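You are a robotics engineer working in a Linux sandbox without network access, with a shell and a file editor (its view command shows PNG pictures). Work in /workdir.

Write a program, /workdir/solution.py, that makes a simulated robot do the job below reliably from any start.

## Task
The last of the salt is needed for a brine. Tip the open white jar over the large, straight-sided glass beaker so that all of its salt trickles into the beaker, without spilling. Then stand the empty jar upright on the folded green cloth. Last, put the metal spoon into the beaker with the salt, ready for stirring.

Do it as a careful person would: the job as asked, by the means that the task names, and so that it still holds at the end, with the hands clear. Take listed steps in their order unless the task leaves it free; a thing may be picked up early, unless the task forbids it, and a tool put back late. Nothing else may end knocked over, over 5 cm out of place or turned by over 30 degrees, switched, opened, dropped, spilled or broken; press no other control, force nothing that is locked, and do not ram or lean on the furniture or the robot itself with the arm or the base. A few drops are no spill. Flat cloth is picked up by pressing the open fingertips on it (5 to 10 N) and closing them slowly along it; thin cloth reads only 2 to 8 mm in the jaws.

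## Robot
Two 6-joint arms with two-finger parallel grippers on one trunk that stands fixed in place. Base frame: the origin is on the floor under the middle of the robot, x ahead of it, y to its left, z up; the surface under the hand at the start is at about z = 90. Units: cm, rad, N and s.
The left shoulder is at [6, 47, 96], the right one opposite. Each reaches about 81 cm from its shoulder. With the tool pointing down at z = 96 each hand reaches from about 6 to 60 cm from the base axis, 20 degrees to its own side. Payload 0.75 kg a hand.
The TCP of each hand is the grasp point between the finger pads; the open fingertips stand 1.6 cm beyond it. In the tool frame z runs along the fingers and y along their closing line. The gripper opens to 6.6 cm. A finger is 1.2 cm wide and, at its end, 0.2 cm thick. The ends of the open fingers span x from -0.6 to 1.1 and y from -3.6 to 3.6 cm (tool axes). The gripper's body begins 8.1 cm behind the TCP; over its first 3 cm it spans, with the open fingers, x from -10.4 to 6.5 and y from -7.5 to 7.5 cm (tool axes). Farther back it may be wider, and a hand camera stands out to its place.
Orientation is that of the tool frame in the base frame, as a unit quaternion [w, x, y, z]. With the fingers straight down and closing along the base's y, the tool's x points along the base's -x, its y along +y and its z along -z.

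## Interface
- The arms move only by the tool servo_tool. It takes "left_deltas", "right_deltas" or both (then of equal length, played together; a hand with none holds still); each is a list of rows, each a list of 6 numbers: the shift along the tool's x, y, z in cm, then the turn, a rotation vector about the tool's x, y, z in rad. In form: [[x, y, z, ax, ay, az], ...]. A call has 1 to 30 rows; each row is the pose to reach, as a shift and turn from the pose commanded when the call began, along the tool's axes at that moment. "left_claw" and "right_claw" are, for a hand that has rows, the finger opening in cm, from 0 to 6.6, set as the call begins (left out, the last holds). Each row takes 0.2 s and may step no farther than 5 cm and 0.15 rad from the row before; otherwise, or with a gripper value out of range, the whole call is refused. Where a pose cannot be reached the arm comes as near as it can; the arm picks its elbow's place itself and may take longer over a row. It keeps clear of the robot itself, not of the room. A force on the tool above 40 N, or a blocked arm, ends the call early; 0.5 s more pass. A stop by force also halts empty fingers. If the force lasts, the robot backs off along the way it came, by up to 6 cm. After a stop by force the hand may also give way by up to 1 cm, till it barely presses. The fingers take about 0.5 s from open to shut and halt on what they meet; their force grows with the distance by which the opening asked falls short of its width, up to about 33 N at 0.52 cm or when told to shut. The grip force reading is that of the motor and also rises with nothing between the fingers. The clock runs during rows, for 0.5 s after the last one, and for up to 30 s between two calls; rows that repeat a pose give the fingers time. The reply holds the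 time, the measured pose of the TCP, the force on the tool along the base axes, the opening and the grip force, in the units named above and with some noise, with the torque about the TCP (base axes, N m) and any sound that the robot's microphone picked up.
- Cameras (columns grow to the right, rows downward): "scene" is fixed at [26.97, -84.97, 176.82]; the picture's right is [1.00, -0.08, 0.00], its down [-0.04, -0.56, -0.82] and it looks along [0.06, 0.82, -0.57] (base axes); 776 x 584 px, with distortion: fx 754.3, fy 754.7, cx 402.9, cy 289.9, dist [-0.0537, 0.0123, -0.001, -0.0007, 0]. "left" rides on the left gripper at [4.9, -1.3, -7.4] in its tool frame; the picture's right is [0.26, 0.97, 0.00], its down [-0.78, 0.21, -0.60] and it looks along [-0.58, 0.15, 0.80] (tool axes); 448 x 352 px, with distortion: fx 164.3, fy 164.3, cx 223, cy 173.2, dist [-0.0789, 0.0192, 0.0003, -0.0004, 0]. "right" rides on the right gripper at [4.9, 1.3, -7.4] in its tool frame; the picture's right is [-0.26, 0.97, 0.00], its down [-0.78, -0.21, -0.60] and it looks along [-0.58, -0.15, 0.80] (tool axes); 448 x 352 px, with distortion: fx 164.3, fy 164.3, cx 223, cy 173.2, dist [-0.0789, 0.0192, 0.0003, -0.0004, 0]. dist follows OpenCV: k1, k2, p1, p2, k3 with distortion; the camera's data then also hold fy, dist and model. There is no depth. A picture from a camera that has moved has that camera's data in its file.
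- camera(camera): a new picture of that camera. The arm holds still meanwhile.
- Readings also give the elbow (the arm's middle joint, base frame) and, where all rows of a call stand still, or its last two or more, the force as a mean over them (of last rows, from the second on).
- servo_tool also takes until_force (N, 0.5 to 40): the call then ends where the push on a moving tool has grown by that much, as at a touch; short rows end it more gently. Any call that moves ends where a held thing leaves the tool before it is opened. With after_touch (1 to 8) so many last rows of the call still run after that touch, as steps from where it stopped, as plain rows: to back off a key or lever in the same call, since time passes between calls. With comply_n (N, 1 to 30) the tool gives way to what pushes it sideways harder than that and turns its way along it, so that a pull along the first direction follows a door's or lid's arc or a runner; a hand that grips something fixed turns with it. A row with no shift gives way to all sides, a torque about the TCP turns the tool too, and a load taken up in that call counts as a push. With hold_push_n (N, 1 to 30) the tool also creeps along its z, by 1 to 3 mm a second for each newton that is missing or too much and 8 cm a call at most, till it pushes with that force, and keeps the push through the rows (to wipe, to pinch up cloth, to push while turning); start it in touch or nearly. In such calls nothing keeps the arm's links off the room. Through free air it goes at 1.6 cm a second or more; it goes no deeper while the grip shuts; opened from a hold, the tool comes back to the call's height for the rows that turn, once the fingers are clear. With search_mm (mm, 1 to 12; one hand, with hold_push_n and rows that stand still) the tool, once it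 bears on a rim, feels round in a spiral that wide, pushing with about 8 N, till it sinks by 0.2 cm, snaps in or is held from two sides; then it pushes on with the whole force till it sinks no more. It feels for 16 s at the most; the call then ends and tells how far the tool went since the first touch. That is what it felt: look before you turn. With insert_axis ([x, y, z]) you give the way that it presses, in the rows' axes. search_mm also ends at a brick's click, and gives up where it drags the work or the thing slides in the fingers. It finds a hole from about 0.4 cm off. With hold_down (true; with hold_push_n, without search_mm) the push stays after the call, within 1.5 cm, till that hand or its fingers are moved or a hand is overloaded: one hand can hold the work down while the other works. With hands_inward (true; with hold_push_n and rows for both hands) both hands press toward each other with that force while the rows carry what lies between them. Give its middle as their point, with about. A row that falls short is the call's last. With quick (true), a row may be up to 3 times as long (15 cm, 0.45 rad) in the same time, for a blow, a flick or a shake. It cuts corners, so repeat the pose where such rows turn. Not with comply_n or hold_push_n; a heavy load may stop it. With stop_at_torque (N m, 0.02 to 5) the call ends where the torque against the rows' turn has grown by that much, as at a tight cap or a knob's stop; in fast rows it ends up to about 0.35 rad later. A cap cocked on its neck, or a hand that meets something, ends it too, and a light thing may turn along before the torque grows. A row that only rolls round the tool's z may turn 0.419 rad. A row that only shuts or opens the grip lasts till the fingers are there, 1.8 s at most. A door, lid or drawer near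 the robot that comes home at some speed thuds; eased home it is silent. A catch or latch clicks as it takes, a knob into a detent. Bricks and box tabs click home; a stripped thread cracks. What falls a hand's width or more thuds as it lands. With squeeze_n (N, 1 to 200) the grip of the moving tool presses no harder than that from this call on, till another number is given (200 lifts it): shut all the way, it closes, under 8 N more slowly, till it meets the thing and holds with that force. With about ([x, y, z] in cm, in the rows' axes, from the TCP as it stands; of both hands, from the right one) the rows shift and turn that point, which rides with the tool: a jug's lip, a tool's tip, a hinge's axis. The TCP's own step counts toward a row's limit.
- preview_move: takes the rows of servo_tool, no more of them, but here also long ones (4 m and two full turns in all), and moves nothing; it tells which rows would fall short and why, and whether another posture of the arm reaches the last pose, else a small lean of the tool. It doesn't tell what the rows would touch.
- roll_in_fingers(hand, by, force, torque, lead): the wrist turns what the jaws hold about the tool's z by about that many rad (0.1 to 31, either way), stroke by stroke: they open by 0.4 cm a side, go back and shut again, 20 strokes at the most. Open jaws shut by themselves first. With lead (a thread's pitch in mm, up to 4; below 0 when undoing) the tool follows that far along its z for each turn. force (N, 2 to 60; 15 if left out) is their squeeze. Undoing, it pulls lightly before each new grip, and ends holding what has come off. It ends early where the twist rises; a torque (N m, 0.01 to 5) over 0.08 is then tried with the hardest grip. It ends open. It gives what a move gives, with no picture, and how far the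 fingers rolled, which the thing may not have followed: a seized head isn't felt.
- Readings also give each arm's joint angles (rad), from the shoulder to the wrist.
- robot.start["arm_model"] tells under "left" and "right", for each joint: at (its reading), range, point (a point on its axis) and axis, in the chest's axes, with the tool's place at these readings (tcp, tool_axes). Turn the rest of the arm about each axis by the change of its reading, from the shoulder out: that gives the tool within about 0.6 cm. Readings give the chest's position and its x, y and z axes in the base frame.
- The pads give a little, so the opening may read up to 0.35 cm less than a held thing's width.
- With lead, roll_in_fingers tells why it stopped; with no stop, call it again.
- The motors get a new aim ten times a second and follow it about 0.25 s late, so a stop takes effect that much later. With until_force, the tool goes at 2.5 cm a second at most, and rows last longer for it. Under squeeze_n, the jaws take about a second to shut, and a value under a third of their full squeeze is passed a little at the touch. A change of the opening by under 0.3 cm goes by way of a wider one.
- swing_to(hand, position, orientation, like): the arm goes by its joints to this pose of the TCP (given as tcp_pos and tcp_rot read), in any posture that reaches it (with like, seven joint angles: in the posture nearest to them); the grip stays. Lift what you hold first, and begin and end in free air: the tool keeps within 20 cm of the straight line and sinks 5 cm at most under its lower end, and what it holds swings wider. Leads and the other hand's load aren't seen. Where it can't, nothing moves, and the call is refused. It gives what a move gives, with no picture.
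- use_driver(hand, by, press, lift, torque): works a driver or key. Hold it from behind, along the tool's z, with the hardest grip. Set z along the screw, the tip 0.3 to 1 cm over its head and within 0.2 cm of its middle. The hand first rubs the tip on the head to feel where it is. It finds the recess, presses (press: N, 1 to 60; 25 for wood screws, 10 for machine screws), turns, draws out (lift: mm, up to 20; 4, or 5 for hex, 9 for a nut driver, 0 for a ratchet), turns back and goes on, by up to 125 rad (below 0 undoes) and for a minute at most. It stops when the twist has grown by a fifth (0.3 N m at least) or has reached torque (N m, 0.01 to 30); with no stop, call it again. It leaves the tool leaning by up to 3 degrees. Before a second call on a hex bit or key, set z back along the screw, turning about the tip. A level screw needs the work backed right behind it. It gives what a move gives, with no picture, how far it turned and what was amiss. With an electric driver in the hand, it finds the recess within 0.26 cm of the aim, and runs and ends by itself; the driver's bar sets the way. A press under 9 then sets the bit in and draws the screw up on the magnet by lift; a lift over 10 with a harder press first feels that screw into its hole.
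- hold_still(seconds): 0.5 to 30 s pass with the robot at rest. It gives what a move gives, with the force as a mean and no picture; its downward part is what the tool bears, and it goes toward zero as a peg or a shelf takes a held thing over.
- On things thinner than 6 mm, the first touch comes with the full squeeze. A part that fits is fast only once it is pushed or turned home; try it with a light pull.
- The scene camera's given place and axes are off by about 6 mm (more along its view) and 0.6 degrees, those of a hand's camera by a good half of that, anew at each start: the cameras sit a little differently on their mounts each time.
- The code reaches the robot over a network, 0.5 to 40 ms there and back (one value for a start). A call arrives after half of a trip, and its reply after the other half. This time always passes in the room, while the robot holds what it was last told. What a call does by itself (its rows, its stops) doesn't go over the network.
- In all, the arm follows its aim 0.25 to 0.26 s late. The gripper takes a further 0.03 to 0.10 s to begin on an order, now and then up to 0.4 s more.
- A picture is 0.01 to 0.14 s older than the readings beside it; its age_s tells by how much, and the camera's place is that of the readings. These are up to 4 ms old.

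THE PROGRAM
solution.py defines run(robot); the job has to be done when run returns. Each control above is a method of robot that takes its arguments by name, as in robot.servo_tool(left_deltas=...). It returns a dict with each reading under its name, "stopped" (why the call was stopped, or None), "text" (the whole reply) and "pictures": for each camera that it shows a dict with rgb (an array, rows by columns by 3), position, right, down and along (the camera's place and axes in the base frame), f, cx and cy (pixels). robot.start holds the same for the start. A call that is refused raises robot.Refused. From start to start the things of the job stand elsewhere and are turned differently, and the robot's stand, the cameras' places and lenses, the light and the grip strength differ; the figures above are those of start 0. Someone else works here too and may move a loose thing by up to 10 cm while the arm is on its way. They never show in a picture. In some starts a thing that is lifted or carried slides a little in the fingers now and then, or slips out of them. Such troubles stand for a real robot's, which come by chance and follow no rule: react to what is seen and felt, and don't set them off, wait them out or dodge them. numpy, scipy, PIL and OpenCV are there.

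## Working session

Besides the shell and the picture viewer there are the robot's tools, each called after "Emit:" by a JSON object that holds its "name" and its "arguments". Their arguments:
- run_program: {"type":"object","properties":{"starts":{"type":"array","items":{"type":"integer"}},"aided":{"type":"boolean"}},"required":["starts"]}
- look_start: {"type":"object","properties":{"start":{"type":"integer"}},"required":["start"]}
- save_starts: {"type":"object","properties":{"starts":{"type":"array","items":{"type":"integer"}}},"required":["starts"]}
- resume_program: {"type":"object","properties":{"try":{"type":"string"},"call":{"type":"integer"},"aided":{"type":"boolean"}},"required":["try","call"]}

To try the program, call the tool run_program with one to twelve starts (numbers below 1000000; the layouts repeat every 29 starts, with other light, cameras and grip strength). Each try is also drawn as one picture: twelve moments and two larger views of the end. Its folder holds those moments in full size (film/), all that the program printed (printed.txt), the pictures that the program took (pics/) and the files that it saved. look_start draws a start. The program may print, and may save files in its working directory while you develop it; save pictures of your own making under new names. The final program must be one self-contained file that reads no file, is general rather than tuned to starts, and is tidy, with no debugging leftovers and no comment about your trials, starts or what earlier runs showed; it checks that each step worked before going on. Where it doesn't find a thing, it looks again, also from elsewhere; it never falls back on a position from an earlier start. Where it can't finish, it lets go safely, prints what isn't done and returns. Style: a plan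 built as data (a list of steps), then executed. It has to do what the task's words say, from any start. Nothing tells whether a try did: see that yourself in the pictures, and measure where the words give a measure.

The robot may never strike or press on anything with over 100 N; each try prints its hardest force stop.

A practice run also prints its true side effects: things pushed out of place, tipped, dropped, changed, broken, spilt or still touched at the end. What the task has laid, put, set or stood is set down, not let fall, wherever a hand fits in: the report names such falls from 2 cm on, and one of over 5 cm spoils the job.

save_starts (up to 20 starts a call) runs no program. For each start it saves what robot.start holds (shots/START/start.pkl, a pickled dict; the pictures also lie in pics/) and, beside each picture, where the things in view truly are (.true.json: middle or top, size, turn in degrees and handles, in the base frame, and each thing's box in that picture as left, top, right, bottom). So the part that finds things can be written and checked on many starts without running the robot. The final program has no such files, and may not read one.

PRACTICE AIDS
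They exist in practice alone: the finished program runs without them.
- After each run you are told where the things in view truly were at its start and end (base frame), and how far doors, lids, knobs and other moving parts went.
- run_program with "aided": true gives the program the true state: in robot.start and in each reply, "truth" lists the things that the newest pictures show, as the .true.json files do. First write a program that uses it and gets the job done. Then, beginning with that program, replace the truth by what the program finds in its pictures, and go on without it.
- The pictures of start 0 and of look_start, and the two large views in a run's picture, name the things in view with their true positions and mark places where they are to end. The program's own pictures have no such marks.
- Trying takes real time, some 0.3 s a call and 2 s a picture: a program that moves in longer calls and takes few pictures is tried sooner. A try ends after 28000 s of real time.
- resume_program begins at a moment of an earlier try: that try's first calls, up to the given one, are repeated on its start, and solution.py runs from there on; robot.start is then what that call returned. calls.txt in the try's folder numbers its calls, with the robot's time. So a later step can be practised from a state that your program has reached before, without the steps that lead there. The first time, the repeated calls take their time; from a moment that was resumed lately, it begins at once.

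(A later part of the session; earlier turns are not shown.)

```bash
cd /workdir; cat src/7_job.py
```

```text
# ---------------------------------------------------------------- the job

# Where the left hand looks first: target, yaw and pitch in degrees, distance.
SURVEY = [((42, 28, 92), -5, 70, 36), ((44, 2, 94), -35, 55, 40), ((45, -10, 96), -95, 48, 42)]
# Further ways to look at a place: change of yaw and pitch in degrees, distance.
SECOND_LOOKS = [(0, 60, 24), (45, 75, 26), (-45, 50, 22)]
SEARCH_LOOKS = [(spot, 0, 70, 30) for spot in [(40, -12), (40, 8), (54, -6), (36, -24), (56, 18), (42, 36)]]
GRIP_WIDTHS = {"jar": (5.4, 6.45), "spoon": (0.2, 1.4)}
# The pour halts for a look between these stages: first and last of TILTS, turn per row.
POUR_STAGES = [(0, 5, 0.1), (5, 10, 0.04), (10, 15, 0.03)]


class Job:
    def __init__(self, robot):
        self.link = Link(robot)
        self.arms = self.left, self.right = Arm(self.link, "left"), Arm(self.link, "right")
        self.bench = Bench(self.link, {arm.side: arm for arm in self.arms})
        _, self.jar, self.beaker, self.spoon = self.bench.things
        self.picked_from = {}
        self.tipped = self.dipped = False
        self.busy = None

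    def other(self, arm):
        return self.right if arm is self.left else self.left

    # ---- looking

    def watch(self, arm, target, pitch, far, aside=0.0, keep_off=()):
        """Bring a hand's camera to where it sees the target; tells whether it could."""
        target = np.array(target, float)
        there = [thing for thing in self.bench.things if thing.standing and length(level(thing.origin - target)) < 2]
        poses = viewpoints(target, bearing(target - SHOULDER[arm.side]) + aside * DEG, pitch * DEG, far,
                           self.bench.obstacles(arm, 0, there, known_only=True))
        obstacles = self.bench.obstacles(arm)
        try:
            arm.begin(*poses, obstacles + list(keep_off), obstacles)
        except NoRoute:
            return False
        return True

    def look_until(self, found, looks, wanted=(), doubt=0.8):
        """Look from here, then in each of the given ways, until found() is true."""
        self.bench.look(wanted=wanted, doubt=doubt)
        for place, aside, pitch, far in looks:
            if found():
                break
            target = at_height(place, BENCH + 3)
            free = [arm for arm in self.arms if not len(arm.load)]
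            if self.watch(min(free, key=lambda arm: length(target - SHOULDER[arm.side])), target, pitch, far, aside):
                self.bench.look(wanted=wanted, doubt=doubt)
        return bool(found())

    def find(self, thing, doubt=0.8):
        """Get a fresh sight of a thing: about its last place, or else anywhere on the bench."""
        if thing.origin is None or not self.look_until(lambda: thing.seen, around(thing.origin), [thing], doubt):
            thing.mark, thing.height = None, thing.kind.height
            if not self.look_until(lambda: thing.seen, SEARCH_LOOKS, [thing], doubt):
                raise Trouble(f"the {thing.name} is nowhere to be seen")

    def find_cloth(self):
        looks = SEARCH_LOOKS[::-1] if self.bench.cloth is None else around(self.bench.cloth)
        if not self.look_until(lambda: self.bench.cloth_seen, looks):
            raise Trouble("the cloth is nowhere to be seen")

    def watch_beaker(self, arm, keep_off):
        """Have one hand keep an eye on the beaker, out of the other one's way."""
        keep_off = [tube(self.beaker.origin + 25 * UP, -99, 15), *keep_off]
        self.watch(arm, self.beaker.origin - 4 * UP, 42, 30, keep_off=keep_off)

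    def survey(self):
        bench, wanted = self.bench, [self.bench.balance, self.jar, self.beaker]
        views = [] if any(thing.standing for thing in wanted) else bench.views
        for target, yaw, pitch, far in SURVEY:
            if self.watch(self.left, target, pitch, far, yaw - bearing(target - SHOULDER["left"]) / DEG):
                views.append(bench.snap("left"))
        bench.look([], wanted, 1.5, views)
        for thing in wanted:
            if not thing.standing:
                self.find(thing, 1.5)
        self.watch(self.left, self.jar.origin - 2 * UP, 55, 20)
        self.watch(self.right, self.beaker.origin - 5 * UP, 65, 28, 30)
        bench.look(["left", "right"], doubt=1.5)
        self.watch_beaker(self.right, [tube(self.jar.origin + 25 * UP, -99, 15)])
        self.find(self.beaker, 1.2)
        if bench.cloth is None:
            self.find_cloth()

    def knows_bench(self):
        return all(thing.standing for thing in self.bench.things[:3]) and self.bench.cloth is not None

    # ---- holding

    def grip(self, arm, thing, origin, lift):
        """Shut the jaws on a thing that is between them, lift it and see how it sits."""
        arm.set_jaws(0)
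        if not GRIP_WIDTHS[thing.name][0] < arm.width < GRIP_WIDTHS[thing.name][1]:
            raise Trouble(f"the jaws shut to {arm.width} cm, which doesn't fit the {thing.name}")
        tcp, axes = arm.pose
        self.picked_from[thing.name] = origin, thing.frame
        thing.holder, thing.mark, thing.in_tool = arm, None, ((origin - tcp) @ axes * [1, 0, 1], axes.T @ thing.frame)
        arm.load = load_balls(thing.kind, *thing.in_tool)
        arm.glide(tcp + lift * UP)
        self.inspect(thing)

    def lose_hold(self, thing):
        tcp, axes = thing.holder.pose
        origin, frame = tcp + axes @ thing.in_tool[0], axes @ thing.in_tool[1]
        thing.height = thing.kind.height + CLOTH_HEIGHT * (length(level(origin - self.bench.cloth)) < CLOTH_HALF)
        thing.origin, thing.frame = at_height(origin, thing.height), turn(2, bearing(frame[:, 0]))
        thing.holder.load = np.zeros((0, 4))
        thing.holder, thing.seen = None, []

    def inspect(self, thing):
        """Make sure that a thing is still in the fingers, and see how it sits and where the beaker is."""
        self.bench.look(wanted=[self.beaker])
        if slipped(thing):
            raise Trouble(f"the {thing.name} has slipped out of the fingers")

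    # ---- the jar

    def take_jar(self):
        arm, jar, bench = self.left, self.jar, self.bench
        if jar.holder:
            self.inspect(jar)
            if held_firmly(jar):
                return
            self.set_jar_down(at_height(self.picked_from["jar"][0], BENCH))
        if not (jar.standing and jar.seen):
            self.find(jar)
        if arm.width < OPEN - 0.1:
            arm.set_jaws(OPEN)
        yaws, poses = from_all_sides(arm, jar.origin, partial(neck_grip, jar.origin), APPROACH + [(0, 3)])
        top = jar.origin
        yaw = yaws[arm.begin(*poses, bench.obstacles(arm, BENCH - 1, [jar]), bench.obstacles(arm))]
        top = self.jar_before_hand(top)
        self.busy = arm
        for stage, slack in zip(APPROACH[1:], [(0.25, 0.1, 0.5), (0.2, 0.25, 0.3)]):
            for _ in range(5):
                arm.settle(arm.glide(*neck_grip(top, yaw, *stage)), 0.13)
                top = self.jar_before_hand(top)
                tcp, axes = neck_grip(top, yaw, *stage)
                if np.all(np.abs((tcp - arm.pose[0]) @ axes) < slack):
                    break
            else:
                raise Trouble("the fingers don't line up with the jar's neck")
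        self.grip(arm, jar, top, 3.5)

    def jar_before_hand(self, expected):
        """The jar's top as the hand that is to take it sees it."""
        beaker = self.beaker.origin
        self.bench.look(["left"], [self.jar])
        if not self.jar.seen or length(self.jar.seen[0].origin - expected) > 2:
            raise Trouble("the jar is no longer where it was")
        if length(self.beaker.origin - beaker) > 2:
            raise Trouble("the beaker is no longer where it was")
        return self.jar.seen[0].origin

    def plan_pour(self):
        """The best way to pour: its style, the heading of the hand and the first posture."""
        arm, rim = self.jar.holder, self.beaker.origin
        aside = np.arange(-90, 91, 5) * DEG
        yaws = bearing(rim - SHOULDER[arm.side]) + aside
        obstacles, found = self.bench.obstacles(arm, BENCH - 1, [self.beaker]), []
        for style in grid([1, -1], np.array([30, 20, 10, 0]) * DEG, [0, 0.6, 1.2]):
            cost = 25 * (30 * DEG - style[1]) + 10 * style[2]
            if not found or cost < min(found)[0]:
                poses = turned_about(rim, yaws, *pouring(arm, self.jar.in_tool, *style))
                index, ways, costs = arm.rate(*poses, cost + 2 * np.abs(aside), obstacles)
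                found += [(costs[0], tuple(style), yaws[index[0]], ways[0, 0])] if len(ways) else []
        if not found:
            raise Trouble("the arm has no clear way to tip the jar over the beaker")
        return min(found)[1:]

    def pour(self):
        arm, jar, beaker = self.jar.holder, self.jar, self.beaker
        if not beaker.seen:
            self.find(beaker)
        planned = beaker.origin
        style, yaw, posture = self.plan_pour()
        arm.travel(posture, self.bench.obstacles(arm), jar.in_tool[1][:, 2])
        way_back = []
        try:
            for first, last, turn_pace in POUR_STAGES:
                self.inspect(jar)
                if length(beaker.origin - planned) > 1.5 or not (beaker.seen or first):
                    raise Trouble("the beaker is no longer under the jar")
                if not (first or held_firmly(jar)):
                    raise Trouble("the jar has slid in the fingers")
                poses = turned_about(beaker.origin, yaw, *pouring(arm, jar.in_tool, *style))
                path = arm.joint_path(*poses)[first:last + 1]
                arm.settle(path[0], 0.5)
                arm.follow(path[1:], 1.5, turn_pace)
                way_back = [*path[::-1], *way_back]
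            self.link.call("hold_still", seconds=3)
            self.tipped = True
        finally:
            if way_back and not slipped(jar):
                arm.follow(way_back, 1.5)

    def salt_is_in_beaker(self):
        def heap_shows():
            floor = at_height(self.beaker.origin, BENCH + 1.5)
            return any((speckle(view, floor, 2) or 0) > GRAINY for view in self.bench.views)
        return self.tipped and self.look_until(heap_shows, around(self.beaker.origin), [self.beaker])

    def set_jar_down(self, spot, still_right=lambda: True):
        arm, jar, bench = self.jar.holder, self.jar, self.bench
        yaws, poses = from_all_sides(arm, spot, partial(standing, spot, jar.in_tool), [(0, 3)] + APPROACH[::-1])
        yaw = yaws[arm.begin(*poses, bench.obstacles(arm, BENCH - 3), bench.obstacles(arm), jar.in_tool[1][:, 2])]
        self.inspect(jar)
        if not still_right():
            raise Trouble("the cloth is no longer under the jar")
        arm.settle(arm.glide(*standing(spot, jar.in_tool, yaw, rise=1.2)), 0.25)
        arm.glide(*standing(spot, jar.in_tool, yaw, rise=-0.4), pace=0.5)
        arm.set_jaws(OPEN)
        self.lose_hold(jar)
        self.back_off()

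    def stand_jar(self):
        if not self.bench.cloth_seen:
            self.find_cloth()
        spot = self.bench.cloth
        self.set_jar_down(spot, lambda: length(self.bench.cloth - spot) < 2.5)

    def jar_is_on_cloth(self):
        if self.jar.holder:
            return False
        self.find(self.jar)
        if not self.bench.cloth_seen:
            self.find_cloth()
        return length(level(self.jar.origin - self.bench.cloth)) < CLOTH_HALF - JAR_RADIUS + 0.5

    def jar_is_empty(self):
        """Look into the standing jar from above."""
        if self.jar.holder or not self.jar.seen and not self.jar_is_on_cloth():
            return False
        for far in (20, 15):
            self.watch(self.left, self.jar.origin - 3 * UP, 103, far)
            self.bench.look(["left"], [self.jar])
            view = self.bench.views[0]
            view.sight[:] = 300
            graininess = speckle(view, self.jar.seen[0].origin, 1.6) if self.jar.seen else None
            if graininess is not None:
                return graininess < GRAINY
        raise Trouble("the inside of the jar can't be seen")

    # ---- the spoon

    def dips(self, in_tool):
        """Runs of tool poses that lower the held spoon into the beaker, their costs and the balls that must pass."""
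        origins, frames, cost = spoon_dips(self.beaker.origin)
        balls = np.vstack([hand_balls(SPOON_OPENING), load_balls(SPOON, *in_tool) - [0, 0, 0, 0.7]])
        return *tool_for(origins, frames, in_tool), cost, balls

    def plan_spoon_grip(self):
        """The arm, the grip and its first posture that serve best both for taking the spoon and for putting it in."""
        spoon, found = self.spoon, []
        places, frames, cost = handle_grips()
        tcp = (spoon.origin + places @ spoon.frame.T)[:, None] + np.array([5, 0])[:, None] * UP
        axes = np.repeat((spoon.frame @ frames)[:, None], 2, 1)
        for arm in self.arms:
            obstacles = self.bench.obstacles(arm, BENCH - 4, [self.other(arm)])
            grips = zip(*arm.rate(tcp, axes, cost, obstacles, hand_balls(SPOON_OPENING)))
            for k, way, taking in itertools.islice(grips, 40):
                if found and taking > min(found)[0] - 6:
                    break
                *poses, balls = self.dips((-places[k] @ frames[k], frames[k].T))
                _, dips, putting = arm.rate(*poses, self.bench.obstacles(arm, without=[self.other(arm)]), balls)
                if len(dips):
                    found.append((taking + putting[0], len(found), arm, (places[k], frames[k]), way[0], dips[0, 0]))
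        if not found:
            raise Trouble("no arm can take the spoon as it lies")
        return min(found)[2:]

    def take_spoon(self):
        spoon, bench = self.spoon, self.bench
        if spoon.holder:
            return self.inspect(spoon)
        self.find(spoon)
        arm, (place, frame), above, dipping = self.plan_spoon_grip()
        planned = spoon.origin + spoon.frame @ place
        self.watch_beaker(self.other(arm), arm.as_obstacles(above) + arm.as_obstacles(dipping))
        arm.set_jaws(SPOON_OPENING)
        arm.travel(above, bench.obstacles(arm))
        beaker = self.beaker.origin
        bench.look(wanted=[spoon])
        tcp, axes = spoon.origin + spoon.frame @ place, spoon.frame @ frame
        if length(tcp - planned) > 1.5 or length(self.beaker.origin - beaker) > 1.5:
            raise Trouble("the spoon or the beaker is no longer where it was")
        self.busy = arm
        arm.settle(arm.glide(tcp + 1.2 * UP, axes), 0.2)
        arm.glide(tcp - 0.35 * UP, axes, pace=0.5)
        self.grip(arm, spoon, spoon.origin, 5)

    def dip_spoon(self):
        arm, spoon, beaker = self.spoon.holder, self.spoon, self.beaker
        if not beaker.seen:
            self.find(beaker)
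        *poses, balls = self.dips(spoon.in_tool)
        obstacles = self.bench.obstacles(arm)
        number = arm.begin(*poses, obstacles, obstacles, balls=balls)
        self.inspect(spoon)
        tcp, axes, _, balls = self.dips(spoon.in_tool)
        if not beaker.seen or length(tcp[number, 0] - arm.pose[0]) > 2.5:
            raise Trouble("the spoon is no longer over the beaker")
        path = arm.joint_path(tcp[number], axes[number])
        if arm.room(path, self.bench.obstacles(arm), balls).min() < LEAST_ROOM / 2:
            raise Trouble("the spoon has turned in the fingers")
        arm.follow(path[0])
        arm.settle(path[0], 0.25)
        arm.follow(path[1:], 0.9)
        arm.set_jaws(SPOON_OPENING)
        self.lose_hold(spoon)
        self.dipped = True
        self.back_off()
        arm.set_jaws(OPEN)
        self.watch(arm, beaker.origin - 3 * UP, 50, 24)

    def spoon_is_in_beaker(self):
        def spoon_shows():
            return leaning_spoon(self.bench.views, self.beaker.origin) > 0.3
        return self.dipped and not self.spoon.holder and self.look_until(spoon_shows, around(self.beaker.origin),
                                                                         [self.beaker])

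    # ---- ending a step

    def back_off(self):
        """Draw the open hand back and up from what it was working on."""
        arm, self.busy = self.busy, None
        back = -unit(arm.pose[1][:, 2] + 0.12 * UP)
        arm.glide(arm.pose[0] + 3 * back + 0.3 * UP)
        arm.glide(arm.pose[0] + 4.5 * back + 2.5 * UP, pace=2)

    def clear_hands(self):
        for arm in self.arms:
            self.watch(arm, self.beaker.origin, 55, 36, keep_off=[tube(self.jar.origin + 12 * UP, -99, 14)])

    def hands_are_clear(self):
        things = [tube(thing.origin + 4 * UP, -99, 6) for thing in (self.jar, self.beaker)]
        return all(arm.room(arm.q, things) > 6 for arm in self.arms)

    def recover(self):
        """Get into a state from which a step can begin anew."""
        for thing in self.bench.things:
            thing.seen = []
            if thing.holder and slipped(thing):
                self.lose_hold(thing)
        self.bench.cloth_seen = False
        if self.busy and not len(self.busy.load):
            with contextlib.suppress(Trouble):
                self.busy.set_jaws(OPEN if self.busy.width > SPOON_OPENING else SPOON_OPENING)
                self.back_off()

    def carry_out(self, step):
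        """Run a step's actions until its check holds; tells whether it does in the end."""
        for tries_left in range(step.tries, -1, -1):
            try:
                if step.check(self):
                    return True
                for action in step.actions if tries_left else ():
                    action(self)
            except Trouble as trouble:
                print(f"To {step.goal}: {trouble}.")
                self.recover()
        return False

    def let_go(self):
        """Put whatever is still held back where it came from."""
        try:
            if self.jar.holder:
                self.set_jar_down(at_height(self.picked_from["jar"][0], BENCH))
        except Trouble as trouble:
            print(f"Nothing could be set down safely: {trouble}.")


GRAINY = 1.6


def around(place):
    return [(place, *look) for look in SECOND_LOOKS]


def slipped(thing):
    return thing.holder.width < GRIP_WIDTHS[thing.name][0]


def held_firmly(jar):
    """Whether the fingertips still reach the middle of the neck, under the rim, with the jar not swung far."""
    top, frame = jar.in_tool[0], facing_frame(jar.in_tool[1][:, 2])
    depth, _, height = (FINGERTIP - top) @ frame
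    return depth > 0.05 and height < -0.1 and abs(frame[2, 2] + np.sin(GRIP_PITCH)) < 0.3


def leaning_spoon(views, rim):
    """How well the views bear out a spoon that stands bowl down in the beaker."""
    yaw, lean, spin, foot = grid(np.arange(0, 360, 8) * DEG, np.arange(12, 38, 4) * DEG,
                                 np.arange(0, 360, 45) * DEG, [0, 1, 2, 3]).T
    frames = turn(2, yaw) @ turn(1, np.pi / 2 - lean) @ turn(0, spin)
    origins = at_height(rim, BENCH + 0.6) + foot[:, None] * heading(yaw) - frames @ SPOON_BOWL[-1]
    support, share = np.sum([likeness(view, wire_outline(SPOON_WIRES[::4], origins, frames), 0.15) for view in views], 0)
    return (support / np.maximum(share, 1)).max()


Step = namedtuple("Step", "goal actions check tries")
PLAN = [
    Step("find the things on the bench", [Job.survey], Job.knows_bench, 2),
    Step("pour the salt into the beaker", [Job.take_jar, Job.pour], Job.salt_is_in_beaker, 7),
    Step("stand the jar on the cloth", [Job.take_jar, Job.stand_jar], Job.jar_is_on_cloth, 6),
    Step("leave no salt in the jar", [Job.take_jar, Job.pour, Job.stand_jar], Job.jar_is_empty, 2),
    Step("put the spoon into the beaker", [Job.take_spoon, Job.dip_spoon], Job.spoon_is_in_beaker, 8),
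    Step("take the hands away", [Job.clear_hands], Job.hands_are_clear, 2),
]


def run(robot):
    job = Job(robot)
    for number, step in enumerate(PLAN):
        if not job.carry_out(step):
            job.let_go()
            print("Not done: " + "; ".join(left.goal for left in PLAN[number:]) + ".")
            return
    print("Done: the salt and the spoon are in the beaker, and the jar stands on the cloth.")
```

```bash
cd /workdir; cat src/3_vision.py
```

```text
# ---------------------------------------------------------------- pictures

def sample(image, pixels, outside=0.0):
    return map_coordinates(image, pixels.reshape(-1, 2).T[::-1], order=1, cval=outside).reshape(pixels.shape[:-1])


def blurred(image, sigma):
    return cv2.GaussianBlur(image, (0, 0), float(sigma))


def across(directions):
    return unit(directions[..., ::-1] * [-1, 1])


class View:
    """One picture, the camera that took it, and how far each pixel sees before something known is in the way."""

    def __init__(self, camera, picture):
        self.camera, self.rgb = camera, picture["rgb"]
        self.focal, self.distortion = picture["f"], np.array(picture["dist"], float)
        self.lens = np.array([[picture["f"], 0, picture["cx"]], [0, picture["fy"], picture["cy"]], [0, 0, 1.0]])
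        self.position = np.array(picture["position"], float)
        self.axes = rotation(rotation_vector(np.stack([picture[k] for k in ("right", "down", "along")], 1)))
        self.sight = np.full(self.rgb.shape[:2], 300, np.float32)

    @cached_property
    def colours(self):
        return blurred(self.rgb.astype(np.float32), 0.6) + 10

    @cached_property
    def grey(self):
        return np.log(self.colours.mean(2))

    def tint(self, channel):
        tint = np.log(self.colours[..., channel] / np.delete(self.colours, channel, 2).max(2))
        return tint - np.median(tint)

    @cached_property
    def red(self):
        return self.tint(0)

    @cached_property
    def grain(self):
        """The direction across edges as cosine and sine of twice its angle; near zero where there is none."""
        gy, gx = np.gradient(self.grey)
        xx, yy, xy = (blurred(product, 0.9) for product in (gx * gx, gy * gy, gx * gy))
        energy = xx + yy + 0.008 ** 2 + 2 * np.median(xx + yy)
        return np.dstack([(xx - yy) / energy, 2 * xy / energy])

    def pixels(self, local):
        """Pixels of points that are given in the camera's own frame."""
        k1, k2, p1, p2, k3 = self.distortion
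        depth = np.maximum(local[..., 2], 1e-3)
        x, y = local[..., 0] / depth, local[..., 1] / depth
        r2 = np.minimum(x * x + y * y, 9)
        gain = 1 + r2 * (k1 + r2 * (k2 + r2 * k3)) + 2 * np.clip(p1 * y + p2 * x, -0.1, 0.1)
        return np.stack([x * gain + p2 * r2, y * gain + p1 * r2], -1) * self.lens.diagonal()[:2] + self.lens[:2, 2]

    def project(self, points):
        return self.pixels((points - self.position) @ self.axes)

    def sees(self, points):
        return sample(self.sight, self.project(points)) > length(points - self.position)

    def trace(self, outline):
        """Pixels, normals, pixels per cm and visibility of an outline's points."""
        pixels, far = self.project(outline.points), length(outline.points - self.position)
        normals = across(self.project(outline.points + 0.01 * outline.tangents) - pixels)
        return pixels, normals, self.focal / far, outline.shown & (sample(self.sight, pixels) > far)

    def hide_behind(self, corners, far=None):
        """Note that a convex body with these corners is in the way."""
        pairs = np.array(list(itertools.combinations(corners, 2)))
        local = (np.linspace(pairs[:, 0], pairs[:, 1], 12).reshape(-1, 3) - self.position) @ self.axes
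        local = local[local[:, 2] > 0.38 * length(local)]
        if not len(local):
            return
        hull = cv2.convexHull(self.pixels(local).astype(np.int32))
        mask = cv2.fillConvexPoly(np.zeros(self.sight.shape, np.uint8), hull, 1)
        mask = cv2.dilate(mask, np.ones((7, 7))) > 0
        far = length(corners.mean(0) - self.position) if far is None else far
        self.sight[mask] = np.minimum(self.sight[mask], far)

    def hide_behind_balls(self, middles, radii):
        depth, far = (middles - self.position) @ self.axes[:, 2], length(middles - self.position)
        layer, pixels = self.sight.copy(), self.project(middles)
        for k in np.argsort(-far):
            if depth[k] > max(0.45 * far[k], 8):
                cv2.circle(layer, pixels[k].astype(int), int(self.focal * (radii[k] + 0.6) / depth[k]), far[k], -1)
        self.sight = np.minimum(self.sight, layer)

    def hide_colours(self):
        """Leave out what is red or green: glass and steel aren't."""
        self.sight[cv2.dilate(np.maximum(self.red, self.tint(1)), np.ones((5, 5))) > 0.25] = 0

    def straight_lines(self):
        """Each straight edge as the normal of its plane, its middle ray (camera frame) and its angle's spread."""
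        lens, size = self.lens.copy(), self.rgb.shape[1::-1]
        if self.camera != "scene":
            lens[:2] *= [1.3, 1.3, 1.45]
            size = tuple(int(1.45 * n) for n in size)
        maps = cv2.initUndistortRectifyMap(self.lens, self.distortion, None, lens, size, cv2.CV_32FC1)
        flat = cv2.remap(self.rgb.mean(2, dtype=np.float32), *maps, cv2.INTER_CUBIC, borderMode=cv2.BORDER_REPLICATE)
        flat = np.clip(128 + 2 * (flat - blurred(flat, 12)), 0, 255).astype(np.uint8)
        free = cv2.erode(cv2.remap(self.sight, *maps, cv2.INTER_NEAREST), np.ones((7, 7)))
        found = cv2.createLineSegmentDetector().detect(flat)[0]
        ends = np.zeros((0, 2, 2)) if found is None else found.reshape(-1, 2, 2).astype(float)
        ends = ends[(length(ends[:, 0] - ends[:, 1]) > 18) & (sample(free, ends.mean(1)) > 25)]
        rays = unit(np.dstack([(ends - lens[:2, 2]) / lens.diagonal()[:2], np.ones(ends.shape[:2])]))
        return (unit(np.cross(rays[:, 0], rays[:, 1])), unit(rays.sum(1)),
                np.hypot(0.006, 0.4 / length(ends[:, 0] - ends[:, 1])))


# ---------------------------------------------------------------- the outlines of things

Outline = namedtuple("Outline", "points tangents kinds shown")
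EDGE, FAINT, BRIGHT, RED, BLANK = range(5)


def round_outline(top, frame, eye, rims, sides):
    """Outline of a turned body, seen from eye. Its circles are given as (radius, depth under the top)."""
    top, axis = top[..., None, :], frame[..., None, :, 2]
    height = dot(eye - top, axis)
    aside = eye - top - height[..., None] * axis
    far, front = length(aside) + 1e-9, unit(aside)
    flank = np.cross(axis, front)
    parts = []

    def outward(angle):
        return np.cos(angle)[..., None] * front + np.sin(angle)[..., None] * flank

    for (radius, depth), whole, count, kind, shown in rims(height / np.hypot(height, far)):
        extent = np.full(far.shape, np.pi) if whole else np.arccos(np.minimum(radius / far, 1))
        angle = extent * np.linspace(-1, 1, 2 * count + 1)[1::2]
        parts.append((top - depth * axis + radius * outward(angle), outward(angle + np.pi / 2), kind,
                      shown & (extent > 0.6)))
    for (start, end, count, kind), sign in itertools.product(sides, (1, -1)):
        radius, depth = np.linspace(start, end, count).T
        slope = (end[0] - start[0]) / (end[1] - start[1])
        cosine = (start[0] - slope * (height + start[1])) / far
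        out = outward(sign * np.arccos(np.clip(cosine, -1, 1)))
        points = top - depth[:, None] * axis + radius[:, None] * out
        parts.append((points, np.broadcast_to(slope * out - axis, points.shape), kind, np.abs(cosine) < 0.8))
    return Outline(np.concatenate([p[0] for p in parts], -2), np.concatenate([p[1] for p in parts], -2),
                   np.concatenate([np.full(p[0].shape[-2], p[2]) for p in parts]),
                   np.concatenate([np.broadcast_to(p[3], p[0].shape[:-1]) for p in parts], -1))


def jar_outline(top, frame, eye):
    def rims(elevation):
        return [((3.24, 1.54), False, 26, RED, True),
                ((2.96, 0.04), True, 28, BRIGHT, elevation > 0.2),
                ((NECK_RADIUS - 0.03, 0.0), False, 18, EDGE, elevation < 0.02),
                ((JAR_RADIUS - 0.07, 7.85), False, 12, EDGE, True)]
    return round_outline(top, frame, eye, rims, [((NECK_RADIUS, 0.3), (NECK_RADIUS, 1.1), 3, EDGE),
                                                 ((JAR_RADIUS, 3.4), (JAR_RADIUS, 7.4), 9, EDGE)])


def beaker_outline(top, frame, eye):
    def rims(_):
        return [((RIM_RADIUS, 0.1), True, 36, FAINT, True),
                ((BEAKER_RADIUS - 0.1, BEAKER_HEIGHT - 0.1), False, 12, FAINT, True)]
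    return round_outline(top, frame, eye, rims, [((BEAKER_RADIUS, 1.2), (BEAKER_RADIUS, 10.2), 14, FAINT)])


def wire(line, spacing, kind=EDGE):
    """Evenly spaced points along a polyline, with their tangents and kind."""
    line = np.array(line, float)
    run = np.r_[0, np.cumsum(length(np.diff(line, axis=0)))]
    marks = np.arange(spacing / 2, run[-1], spacing)
    return (resample(line, run, marks), unit(resample(line, run, marks + 0.2) - resample(line, run, marks - 0.2)),
            np.full(len(marks), kind))


def wire_outline(wires, origin, frame):
    points, tangents, kinds = (np.concatenate(part) for part in zip(*wires))
    return Outline(origin[..., None, :] + points @ transposed(frame), tangents @ transposed(frame),
                   kinds, np.ones(len(kinds), bool))


# The lying spoon's edge as (along it, half width, height). Past its ends there should be no edge.
SPOON_HANDLE = np.array([(-7, 0, 0.2), (-6.8, 0.42, 0.2), (-5, 0.47, 0.2), (-3, 0.44, 0.48), (0, 0.34, 1.0),
                         (1.5, 0.25, 1.2), (2.3, 0.3, 1.2)])
SPOON_BOWL = np.array([(2.4, 0.4, 1.2), (2.9, 0.9, 1.1), (3.7, 1.33, 1.0), (4.6, 1.45, 0.9), (5.6, 1.3, 0.8),
                       (6.5, 0.85, 0.7), (6.9, 0.4, 0.65), (7, 0, 0.65)])
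SPOON_WIRES = [wire(np.multiply(line, [1, sign, 1]), spacing, kind) for sign in (1, -1) for line, spacing, kind in [
    (SPOON_HANDLE, 0.6, EDGE), (SPOON_BOWL, 0.35, EDGE),
    ([(-8.5, 0.3, 0), (-11.5, 0.3, 0)], 0.75, BLANK), ([(8.5, 0.3, 0.6), (11.5, 0.3, 0.6)], 0.75, BLANK)]]


def spoon_outline(origin, frame, _):
    return wire_outline(SPOON_WIRES, origin, frame)


# The balance, from the middle of its foot: the boxes that hold it, and its plainest edges.
BALANCE_BOXES = np.array([[(-6.1, -10.2, 0), (18.3, 10.2, 37.5)], [(-18.3, -10.2, 0), (-12, 10.2, 6.8)],
                          [(-12, -10.2, 0), (-6, 10.2, 9)], [(-9, -9, 23), (0, -3, 38.5)]])
BALANCE_WIRES = [wire(line, 2.5) for line in [
    [(-5.9, -10, 37), (-5.9, 10, 37), (17.6, 10, 37), (17.6, -10, 37), (-5.9, -10, 37)],
    [(-5.5, 10.1, 8.6), (-17.3, 10.1, 4.3), (-17.3, -10.1, 4.3), (-5.5, -10.1, 8.6), (-5.5, 10.1, 8.6)],
    [(-5.2, 9.5, 10), (-5.2, 9.5, 35)]]]
BALANCE_LEFT_WIRES = [wire([(-5, 10, 0), (17, 10, 0)], 2.5), wire([(16.9, 9.7, 7), (16.9, 9.7, 35)], 2.5)]


def balance_outline(origin, frame, eye):
    from_left = eye[1] > np.median(origin[..., 1]) + 15
    return wire_outline(BALANCE_WIRES + (BALANCE_LEFT_WIRES if from_left else []), origin, frame)


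# ---------------------------------------------------------------- fitting

def solve(misfit, start, prior, spread, tolerances):
    """Robust least squares with a prior. misfit maps rows of parameters to rows of errors."""
    x, nudge = np.array(start, float), 1e-3 * spread
    for tolerance in tolerances:
        errors = misfit(x + np.vstack([0 * nudge, np.diag(nudge)]))
        slopes = (errors[1:] - errors[0]) / nudge[:, None]
        weighted = slopes / (1 + (errors[0] / tolerance) ** 2) ** 2
        information = weighted @ slopes.T + np.diag(spread ** -2.0)
        x = x - np.linalg.solve(information, weighted @ errors[0] + (x - prior) / spread ** 2)
    return x, np.linalg.inv(information)


def likeness(view, outline, slack):
    """For each pose of an outline: how well the picture bears it out (up to 1), and what share of it is in sight."""
    pixels, normals, scale, shown = view.trace(outline)
    sigma = np.clip(slack * np.median(scale[..., 0]), 0.3, 8)
    grain = blurred(view.grain, sigma)
    marks = (sample(grain[..., 0], pixels) * (normals[..., 0] ** 2 - normals[..., 1] ** 2)
             + sample(grain[..., 1], pixels) * 2 * normals[..., 0] * normals[..., 1])
    ring = outline.kinds == RED
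    if ring.any():
        red, at = blurred(np.clip(view.red / 0.25, 0, 1.3), sigma), pixels[..., ring, :]
        off = normals[..., ring, :] * (0.6 * scale[..., ring, None] + 1.5 * sigma + 1)
        marks[..., ring] = 1.5 * (sample(red, at) - np.maximum(sample(red, at + off), sample(red, at - off))) - 0.3
    blank = outline.kinds == BLANK
    marks[..., blank] = -2.5 * np.maximum(marks[..., blank] - 0.1, 0)
    count = np.sum(outline.shown & ~blank, -1) + 1e-9
    return (marks * shown).sum(-1) / count, (shown & ~blank).sum(-1) / count


def edge_offsets(view, outline, reach):
    """How far along its normal each point of an outline lies from its edge in the picture, and how surely."""
    pixels, normals, scale, shown = view.trace(outline)
    offsets = np.arange(-reach, reach + 0.1, 0.5)

    def profile(image, shift):
        return sample(image, pixels[:, None] + (offsets + shift)[..., None] * normals[:, None], np.nan)

    def step(shift):
        return np.abs(profile(view.grey, shift + 1) - profile(view.grey, shift - 1))

    def ridge(image, wide):
        return (sum(profile(image, k * wide / 3) for k in (-1, 0, 1)) / 3
                - (profile(image, wide) + profile(image, -wide)) / 2)

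    wide = 0.25 * scale[:, None]
    strength = np.nan_to_num(np.choose(outline.kinds[:, None], [
        step(0) / 0.08, (step(-1) + step(0) + step(1)) / 0.15,
        ridge(view.grey, wide + 1) / 0.07, ridge(view.red, wide + 2) / 0.1, 0]))
    before, at, after = strength[:, :-2], strength[:, 1:-1], strength[:, 2:]
    peaks = np.maximum(at, 0) * (at >= before) * (at > after)
    best = np.arange(len(at)), (np.sqrt(peaks) * np.exp(-0.4 * (offsets[1:-1] / reach) ** 2)).argmax(1)
    between = (before - after)[best] / np.minimum((before - 2 * at + after)[best], -1e-6) / 4
    return (pixels + (offsets[1:-1][best[1]] + np.clip(between, -0.25, 0.25))[:, None] * normals, normals,
            np.clip(peaks[best] - 0.15, 0, 1) * shown)


Fit = namedtuple("Fit", "view origin frame covariance quality share")


def fit(view, shape, origin, frame, spread):
    """Draw a shape onto the edges near it; spread tells how far it may shift and turn on each axis."""
    def posed(x):
        return origin + x[..., :3], rotation(x[..., 3:]) @ frame

    x, scale = np.zeros(6), view.focal / length(origin - view.position)
    for reach in (0.35, 0.2, 0.12):
        reach = np.ceil(1.5 + reach * scale)
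        targets, normals, sure = edge_offsets(view, shape(*posed(x), view.position), reach)

        def misfit(rows):
            return dot(view.project(shape(*posed(rows), view.position).points) - targets, normals) * np.sqrt(sure)
        x, covariance = solve(misfit, x, 0, spread, [reach, reach / 2, reach / 3])
    support, share = likeness(view, shape(*posed(x), view.position), 0.03)
    return Fit(view, *posed(x), covariance[:3, :3], support / max(share, 1e-6), share)


def fit_near(view, shape, origin, frame, doubt, spread):
    """Fit a shape that may be as much as doubt away from where it is thought to be."""
    steps = np.linspace(-doubt, doubt, 9)
    shifts = grid(steps, steps, steps[::4]) @ view.axes.T
    support, share = likeness(view, shape(origin + shifts, frame, view.position), doubt / 8)
    return fit(view, shape, origin + shifts[(support - 0.2 * share - 0.02 * length(shifts)).argmax()], frame, spread)
```

```bash
cd /workdir; cat src/4_calibration.py src/5_things.py
```

```text
# ---------------------------------------------------------------- calibration

FINGER_EDGES = np.array([[(1.69, 2.11, -2.67), (0.87, 0.4, 1.33)], [(0.7, 0, 1.64), (0.0, 0, 1.64)],
                         [(-0.14, 0, 1.64), (-2.63, 0.69, -5.17)]])
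OFFSET_SPREAD = np.array([3, 1.3, 1.7, 5, 3.5, 5]) * DEG
CAMERA_SLOT = {"left": slice(0, 6), "right": slice(6, 12), "scene": slice(12, 18)}


def camera_mount(view, arm):
    """Place and axes of a hand's camera in its tool frame, refined by where it sees the fingers."""
    tcp, axes = forward(arm.side, arm.reading)
    place, frame = (view.position - tcp) @ axes, axes.T @ view.axes
    along = np.linspace(FINGER_EDGES[:, 0], FINGER_EDGES[:, 1], 21)
    points, ahead = (np.vstack([finger(along[1 + sign * k::2][:10].reshape(-1, 3), arm.width, sign)
                                for sign in (1, -1)]) for k in (0, 1))

    def project(x, points):
        return view.pixels((points - place - x[..., None, :3]) @ rotation(x[..., 3:]) @ frame)

    def rise(pixels, normals, gap):
        inside, outside = (sample(view.grey, pixels + sign * gap * normals, 9) for sign in (-1, 1))
        return (outside - inside) * (inside < np.log(95)) * (outside < 9)

    x = np.zeros(6)
    shifts = grid(*[np.arange(-1.2, 1.3, 0.12)] * 3, [0], [0], [0])
    normals = across(project(x, ahead) - project(x, points))
    x = shifts[np.clip(rise(project(shifts, points), normals, 2.5), -0.4, 0.4).sum(1).argmax()]
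    for reach in (5, 3, 2):
        pixels = project(x, points)
        normals = across(project(x, ahead) - pixels)
        offsets = np.arange(-reach, reach + 0.1, 0.25)[:, None]
        edge = rise(pixels[:, None] + offsets * normals[:, None], normals[:, None], 1)
        targets, clear = pixels + (offsets[edge.argmax(1)] + 0.3) * normals, edge.max(1) > 0.2
        x, _ = solve(lambda rows: 2 * clear * dot(project(rows, points) - targets, normals),
                     x, 0, np.repeat([0.3, 0.004], 3), [3 * reach, 2 * reach, reach])
    return place + x[:3], rotation(x[3:]) @ frame


class Calibration:
    """Adjusts the joint offsets, the scene camera and the places of things to all that has been seen.

    The edges of the room run along the base axes, which shows how a camera is turned; things of
    known height that are seen from several sides show where it is.
    """

    def __init__(self, arms, views):
        self.arms = arms
        self.mounts = {side: camera_mount(views[side], arm) for side, arm in arms.items()}
        self.mounts["scene"] = views["scene"].position, views["scene"].axes
        self.values = np.zeros(18)
        self.spread = np.r_[OFFSET_SPREAD, OFFSET_SPREAD, [0.7] * 3, [0.6 * DEG] * 3]
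        self.shots, self.lines, self.sightings = [], {}, {}

    def camera_pose(self, camera, reading, values):
        (place, frame), own = self.mounts[camera], values[..., CAMERA_SLOT[camera]]
        if camera == "scene":
            return place + own[..., :3], rotation(own[..., 3:]) @ frame
        tcp, axes = forward(camera, reading + own)
        return tcp + axes @ place, axes @ frame

    def register(self, view):
        """Give the view the number of its camera's posture, and its place by what is known so far."""
        reading = self.arms[view.camera].reading if view.camera in self.arms else np.zeros(6)
        same = [camera == view.camera and np.abs(reading - then).max() < 0.0015 for camera, then in self.shots]
        view.shot = (same + [True]).index(True)
        if not any(same):
            self.shots.append((view.camera, reading))
        self.place(view)

    def place(self, view):
        view.position, view.axes = self.camera_pose(*self.shots[view.shot], self.values)

    def add_lines(self, view):
        if view.shot not in self.lines:
            self.lines[view.shot] = view.straight_lines()

    def new_mark(self, origin):
        """A place on the bench to be adjusted; returns where among the values its x and y begin."""
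        self.values, self.spread = np.r_[self.values, origin[:2]], np.r_[self.spread, 5, 5]
        return len(self.values) - 2

    def add_sighting(self, mark, height, vagueness, seen):
        view = seen.view
        local = (seen.origin - view.position) @ view.axes
        covariance = 3 * view.axes.T @ seen.covariance @ view.axes + 1e-4 * np.outer(local, local)
        covariance += vagueness ** 2 * np.eye(3)
        self.sightings[view.shot, mark] = height, local, np.linalg.cholesky(np.linalg.inv(covariance))

    def misfit(self, rows):
        poses = [self.camera_pose(camera, reading, rows) for camera, reading in self.shots]
        errors = []
        for shot, (normals, rays, spread) in self.lines.items():
            to_base = transposed(poses[shot][1])
            skew = np.abs(normals @ to_base) / np.sqrt(np.maximum(1 - (rays @ to_base) ** 2, 0.01))
            errors.append(skew.min(-1) / spread)
        for (shot, mark), (height, local, weights) in self.sightings.items():
            position, axes = poses[shot]
            expected = np.einsum("ri,rij->rj", at_height(rows[:, mark:mark + 2], height) - position, axes)
            errors.append((expected - local) @ weights)
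        return np.hstack(errors)

    def adjust(self, views, rough=False):
        lines = sum(len(spread) for *_, spread in self.lines.values())
        tolerances = [np.r_[np.full(lines, t), np.full(3 * len(self.sightings), 2 * t)]
                      for t in ((12, 9, 7, 5, 4, 3, 2.5, 2, 2, 1.5, 1.5, 1.5) if rough else (3, 2, 1.5, 1.5))]
        prior = np.r_[np.zeros(18), self.values[18:]]
        self.values, _ = solve(self.misfit, self.values, prior, self.spread, tolerances)
        for side, arm in self.arms.items():
            arm.offsets = self.values[CAMERA_SLOT[side]].copy()
        for view in views:
            self.place(view)


# ---------------------------------------------------------------- finding things

JAR_SKIN = [(3.1, 0), (3.2, 0.8), (3.35, 1.5), (3.55, 2.3), (4, 3.1), (4, 4.3), (4, 5.6), (4, 7), (3.9, 8.3)]

# vagueness: error of the outline; good: quality that proves a fit; step: of the search; detail: pixels needed per cm.
Kind = namedtuple("Kind", "name shape height radius vagueness good step detail turns area")
BALANCE = Kind("balance", balance_outline, BENCH, 10, 0.4, 0.5, 1.0, 1.5, 1, ((32, 68), (-58, -12)))
JAR = Kind("jar", jar_outline, BENCH + JAR_HEIGHT, JAR_RADIUS, 0.08, 0.6, 0.6, 2.5, 1, WORK_AREA)
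BEAKER = Kind("beaker", beaker_outline, BENCH + BEAKER_HEIGHT, BEAKER_RADIUS, 0.15, 0.45, 0.6, 2.5, 1, WORK_AREA)
SPOON = Kind("spoon", spoon_outline, BENCH, 0.5, 0.25, 0.5, 0.75, 3.3, 48, WORK_AREA)


def drum(top, frame, circles, count=16):
    """Points on circles (radius, depth under the top) round the z axis of a frame."""
    around = heading(np.arange(count) * 2 * np.pi / count)
    return top + np.vstack([radius * around - depth * UP for radius, depth in circles]) @ frame.T


def weight(fits):
    """How much several views together speak for a thing being where they were fitted."""
    return sum(max(seen.quality - 0.3, -0.1) * seen.share for seen in fits)


def fused(fits, height):
    """The place at a known height on which several fits agree best."""
    weights = [np.linalg.inv(3 * seen.covariance + 0.03 * np.eye(3)) for seen in fits] + [np.diag(1e4 * UP)]
    places = [seen.origin for seen in fits] + [height * UP]
    return np.linalg.solve(sum(weights), sum(w @ place for w, place in zip(weights, places)))


class Thing:
    """Something that is known by its outline: where it is, who holds it, how it was last seen."""

    def __init__(self, kind):
        self.kind, self.name, self.height = kind, kind.name, kind.height
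        self.origin, self.frame, self.mark = None, np.eye(3), None
        self.holder, self.in_tool = None, None
        self.seen = []

    @property
    def standing(self):
        return self.mark is not None

    def fits(self, views, origin, frame, doubt):
        spread = np.array([1, 1, 1, 0.008, 0.008, 0.1 if self.kind.turns > 1 else 0.005])
        fits = [fit_near(view, self.kind.shape, origin, frame, doubt, spread) for view in views
                if length(origin - view.position) < view.focal / self.kind.detail
                and view.trace(self.kind.shape(origin, frame, view.position))[3].mean() > 0.25]
        return [seen for seen in fits if seen.share > 0.3]

    def proven_by(self, fits):
        return any(seen.quality > self.kind.good + max(0.8 - seen.share, 0) / 2 and seen.share > 0.5 for seen in fits)

    def newly_proven_by(self, fits):
        """A new place needs more: so thin a thing as the spoon has to be seen from nearby."""
        near = [seen for seen in fits if seen.view.camera != "scene" or self.kind is not SPOON]
        return self.proven_by(near) and weight(fits) > 0.28

    def likely_places(self, views, area, doubt, others):
        """The few poses in an area at which the views together show most of the outline."""
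        step, frames = self.kind.step, turn(2, np.arange(self.kind.turns) * 2 * np.pi / self.kind.turns)
        xs, ys = (np.arange(low, high, step) for low, high in area)
        origins = at_height(grid(xs, ys), self.height)
        total = np.zeros((len(frames), len(origins)))
        for view in views:
            score = np.zeros_like(total)
            wanted = maximum_filter(view.sees(origins).reshape(len(xs), -1), int(8 / step)).ravel()
            wanted &= length(origins - view.position) < view.focal / self.kind.detail
            for k, frame in enumerate(frames if wanted.any() else []):
                points, tangents, kinds, shown = self.kind.shape(origins[wanted], frame, view.position)
                sparse = Outline(points[..., ::2, :], tangents[..., ::2, :], kinds[::2], shown[..., ::2])
                support, share = likeness(view, sparse, step / 3)
                score[k, wanted] = support - 0.15 * share
            wide = 1 + 2 * int(0.6 * doubt / step)
            total += 0.2 * score + maximum_filter(score.reshape(-1, len(xs), len(ys)), (1, wide, wide)).reshape(total.shape)
        for other in others:
            total[:, length(level(origins - other.origin)) < other.kind.radius + self.kind.radius - 0.7] = 0
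        places = []
        while len(places) < 4 and total.max() > 0.05:
            k, i = np.unravel_index(total.argmax(), total.shape)
            places.append((origins[i], frames[k]))
            total[np.ix_(frames[:, :, 0] @ frames[k, :, 0] > 0.9, length(origins - origins[i]) < 2.5)] = 0
        return places

    def locate(self, views, doubt, wanted, others):
        """Fits of the thing: at its old place or, if it isn't there, where it is now."""
        fits = self.fits(views, self.origin, self.frame, doubt) if self.standing else []
        plain = any(seen.quality > self.kind.good + 0.12 and seen.share > 0.7 for seen in fits)
        areas = []
        if self.origin is not None and not plain and (wanted or any(seen.share > 0.6 for seen in fits)):
            areas.append(self.origin[:2, None] + [-13, 13])
        for area in areas + [self.kind.area] * (wanted and not self.standing):
            rivals = [self.fits(views, *place, doubt) for place in self.likely_places(views, area, doubt, others)]
            rival = max(filter(self.newly_proven_by, rivals), key=weight, default=[])
            if rival and weight(rival) > weight(fits) + 0.1:
                fits = rival
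                break
        return [seen for seen in fits if seen.quality > self.kind.good - 0.05] if self.proven_by(fits) else []


def find_cloth(views):
    """The middle of the green cloth's top, or None."""
    xs, ys = (np.arange(low - 8, high + 8, 0.5) for low, high in WORK_AREA)
    points = at_height(grid(xs, ys), BENCH + 0.7 * CLOTH_HEIGHT)
    shown = np.array([view.sees(points) & (unit(view.position - points)[:, 2] > 0.3) for view in views])
    green = np.array([sample(view.tint(1), view.project(points)) > 0.2 for view in views])
    votes = (shown * (2.0 * green - 1)).sum(0) / np.maximum(shown.sum(0), 1)
    disc = cv2.getStructuringElement(cv2.MORPH_ELLIPSE, (37, 37))
    cover = cv2.filter2D(votes.reshape(len(xs), -1), -1, disc / disc.sum(), borderType=cv2.BORDER_CONSTANT).ravel()
    if cover.max() < 0.4:
        return None
    return at_height(points[cover > cover.max() - 0.05].mean(0), BENCH + CLOTH_HEIGHT)


def speckle(view, middle, radius):
    """How grainy a level disc looks, as salt does, in units of the picture's own noise; None if it is hidden."""
    points = drum(middle, np.eye(3), grid(np.linspace(0.3, 1, 6) * radius, [0]), 24)
    shown = view.sees(points)
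    if shown.mean() < 0.6 or length(middle - view.position) > view.focal / 3.8:
        return None
    detail = np.abs(view.grey - blurred(view.grey, 1.5))
    return np.median(sample(detail, view.project(points[shown]))) / (np.median(detail) + 0.004)


class Bench:
    """What the robot knows of the bench. Every look brings all of it up to date."""

    def __init__(self, link, arms):
        self.link, self.arms = link, arms
        self.things = self.balance, self.jar, self.beaker, self.spoon = list(map(Thing, (BALANCE, JAR, BEAKER, SPOON)))
        self.cloth, self.cloth_seen = None, False
        views = {camera: View(camera, picture) for camera, picture in link.reply["pictures"].items()}
        self.calibration = Calibration(arms, views)
        self.views = [self.take_in(view) for view in views.values()]

    def snap(self, camera):
        return self.take_in(View(camera, self.link.picture(camera)))

    def take_in(self, view):
        self.calibration.register(view)
        for side, arm in self.arms.items():
            if side == view.camera:
                tcp, axes = arm.pose
                for part, sign in itertools.product((BLADE_TIP + BLADE_ROOT, KNUCKLE), (1, -1)):
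                    view.hide_behind(tcp + finger(part, arm.width, sign) @ axes.T, 0)
            else:
                view.hide_behind_balls(*body_balls(side, arm.q, hand_balls(arm.width)))
        if not any(thing.holder and thing.holder.side == view.camera for thing in self.things):
            self.calibration.add_lines(view)
        return view

    def look(self, cameras=("scene", "left", "right"), wanted=(), doubt=0.8, earlier=()):
        """Take pictures and place the things in them; doubt is how far off the calibration may still be."""
        views = self.views = list(earlier) + [self.snap(camera) for camera in cameras]
        self.calibration.adjust(views, rough=doubt > 1)
        for thing in self.things:
            thing.seen = []
            if thing.holder:
                self.place_held(thing)
            elif thing in wanted or thing.standing and (thing is not self.balance or doubt > 1):
                self.place_standing(thing, doubt, thing in wanted)
            self.hide_behind(thing)
            if thing is self.jar:
                self.place_cloth()
        self.calibration.adjust(views, rough=doubt > 1)
        for thing in self.things:
            if thing.standing:
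                thing.origin = at_height(self.calibration.values[thing.mark:], thing.height)

    def place_standing(self, thing, doubt, wanted):
        others = [other for other in self.things[:self.things.index(thing)] if other.standing]
        thing.seen = thing.locate(self.views, doubt, wanted, others)
        if thing.seen:
            origin = fused(thing.seen, thing.height)
            if not thing.standing or length(origin - thing.origin) > 1.5 * doubt:
                thing.origin, thing.mark = origin, self.calibration.new_mark(origin)
            if thing.kind.turns > 1:
                thing.frame = turn(2, bearing(sum(seen.frame[:, 0] * weight([seen]) for seen in thing.seen)))
            for seen in thing.seen:
                self.calibration.add_sighting(thing.mark, thing.height, thing.kind.vagueness, seen)

    def place_cloth(self):
        cloth = find_cloth(self.views)
        self.cloth, self.cloth_seen = (self.cloth, False) if cloth is None else (cloth, True)
        for view in self.views:
            view.hide_colours()

    def place_held(self, thing):
        """See how a held thing sits now: it may have slid, or swung about the fingertips."""
        (tcp, axes), (origin, frame) = thing.holder.pose, thing.in_tool
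        own = [view for view in self.views if view.camera == thing.holder.side]
        if own:
            for shift, swing in ((1.5, 0.45), (0.4, 0.08)):
                moves = grid(np.linspace(-shift, shift, 9), [0], np.linspace(-shift, shift, 9),
                             np.linspace(-swing, swing, 15))
                swings = turn(1, moves[:, 3])
                origins, frames = FINGERTIP + moves[:, :3] + swings @ (origin - FINGERTIP), swings @ frame
                score = -0.02 * length(moves * [1, 1, 1, 4])
                for view in self.views:
                    outline = thing.kind.shape(tcp + origins @ axes.T, axes @ frames, view.position)
                    support, share = likeness(view, outline, shift / 10 if view in own else 0.3)
                    score += (support - 0.15 * share) * (1 if view in own else 0.5)
                origin, frame = origins[score.argmax()], frames[score.argmax()]
            seen = fit(own[0], thing.kind.shape, tcp + axes @ origin, axes @ frame, np.repeat([0.3, 0.04], 3))
            if seen.quality > thing.kind.good - 0.1 and seen.share > 0.35:
                thing.seen, thing.in_tool = [seen], ((seen.origin - tcp) @ axes, axes.T @ seen.frame)
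        thing.origin, thing.frame = tcp + axes @ thing.in_tool[0], axes @ thing.in_tool[1]
        thing.holder.load = load_balls(thing.kind, *thing.in_tool)

    def hide_behind(self, thing):
        for view in self.views:
            if thing is self.balance and thing.standing:
                for low, high in BALANCE_BOXES[:3]:
                    view.hide_behind(thing.origin + grid(*zip(low, high)))
            if thing is self.jar and (thing.standing or thing.holder):
                view.hide_behind(drum(thing.origin, thing.frame, JAR_SKIN[::4], 10))

    def obstacles(self, arm, floor=BENCH + CLOTH_HEIGHT, without=(), known_only=False):
        """All that an arm has to keep off, with wherever things not yet found may be. The floor covers flat ones."""
        found = [ground(floor), box((-60, 60, 102), (150, 90, 250)), box((62, -90, 138), (150, 90, 250))]
        for other in self.arms.values():
            if other is not arm and other not in without:
                found += other.as_obstacles()
        if self.balance.standing:
            found += [box(*(self.balance.origin + corners)) for corners in BALANCE_BOXES]
        elif not known_only:
            found.append(box((30, -90, 0), (150, -10, 130)))
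        for thing, inner, outer in ((self.jar, -9, JAR_RADIUS), (self.beaker, BEAKER_RADIUS - 0.2, RIM_RADIUS + 0.3)):
            if thing.standing and thing not in without:
                found.append(tube(thing.origin, inner, outer))
            elif not (thing.standing or thing.holder or known_only):
                found.append(box((24, -90, 0), (150, 90, thing.height)))
        return found


def load_balls(kind, origin, frame):
    """Balls that stand for a held jar or spoon."""
    if kind is JAR:
        return as_balls(drum(origin, frame, JAR_SKIN))
    edge = np.vstack([SPOON_HANDLE, SPOON_BOWL])
    return as_balls(origin + np.vstack([edge, edge * [1, -1, 1], [(4.8, 0, 0)]]) @ frame.T)
```

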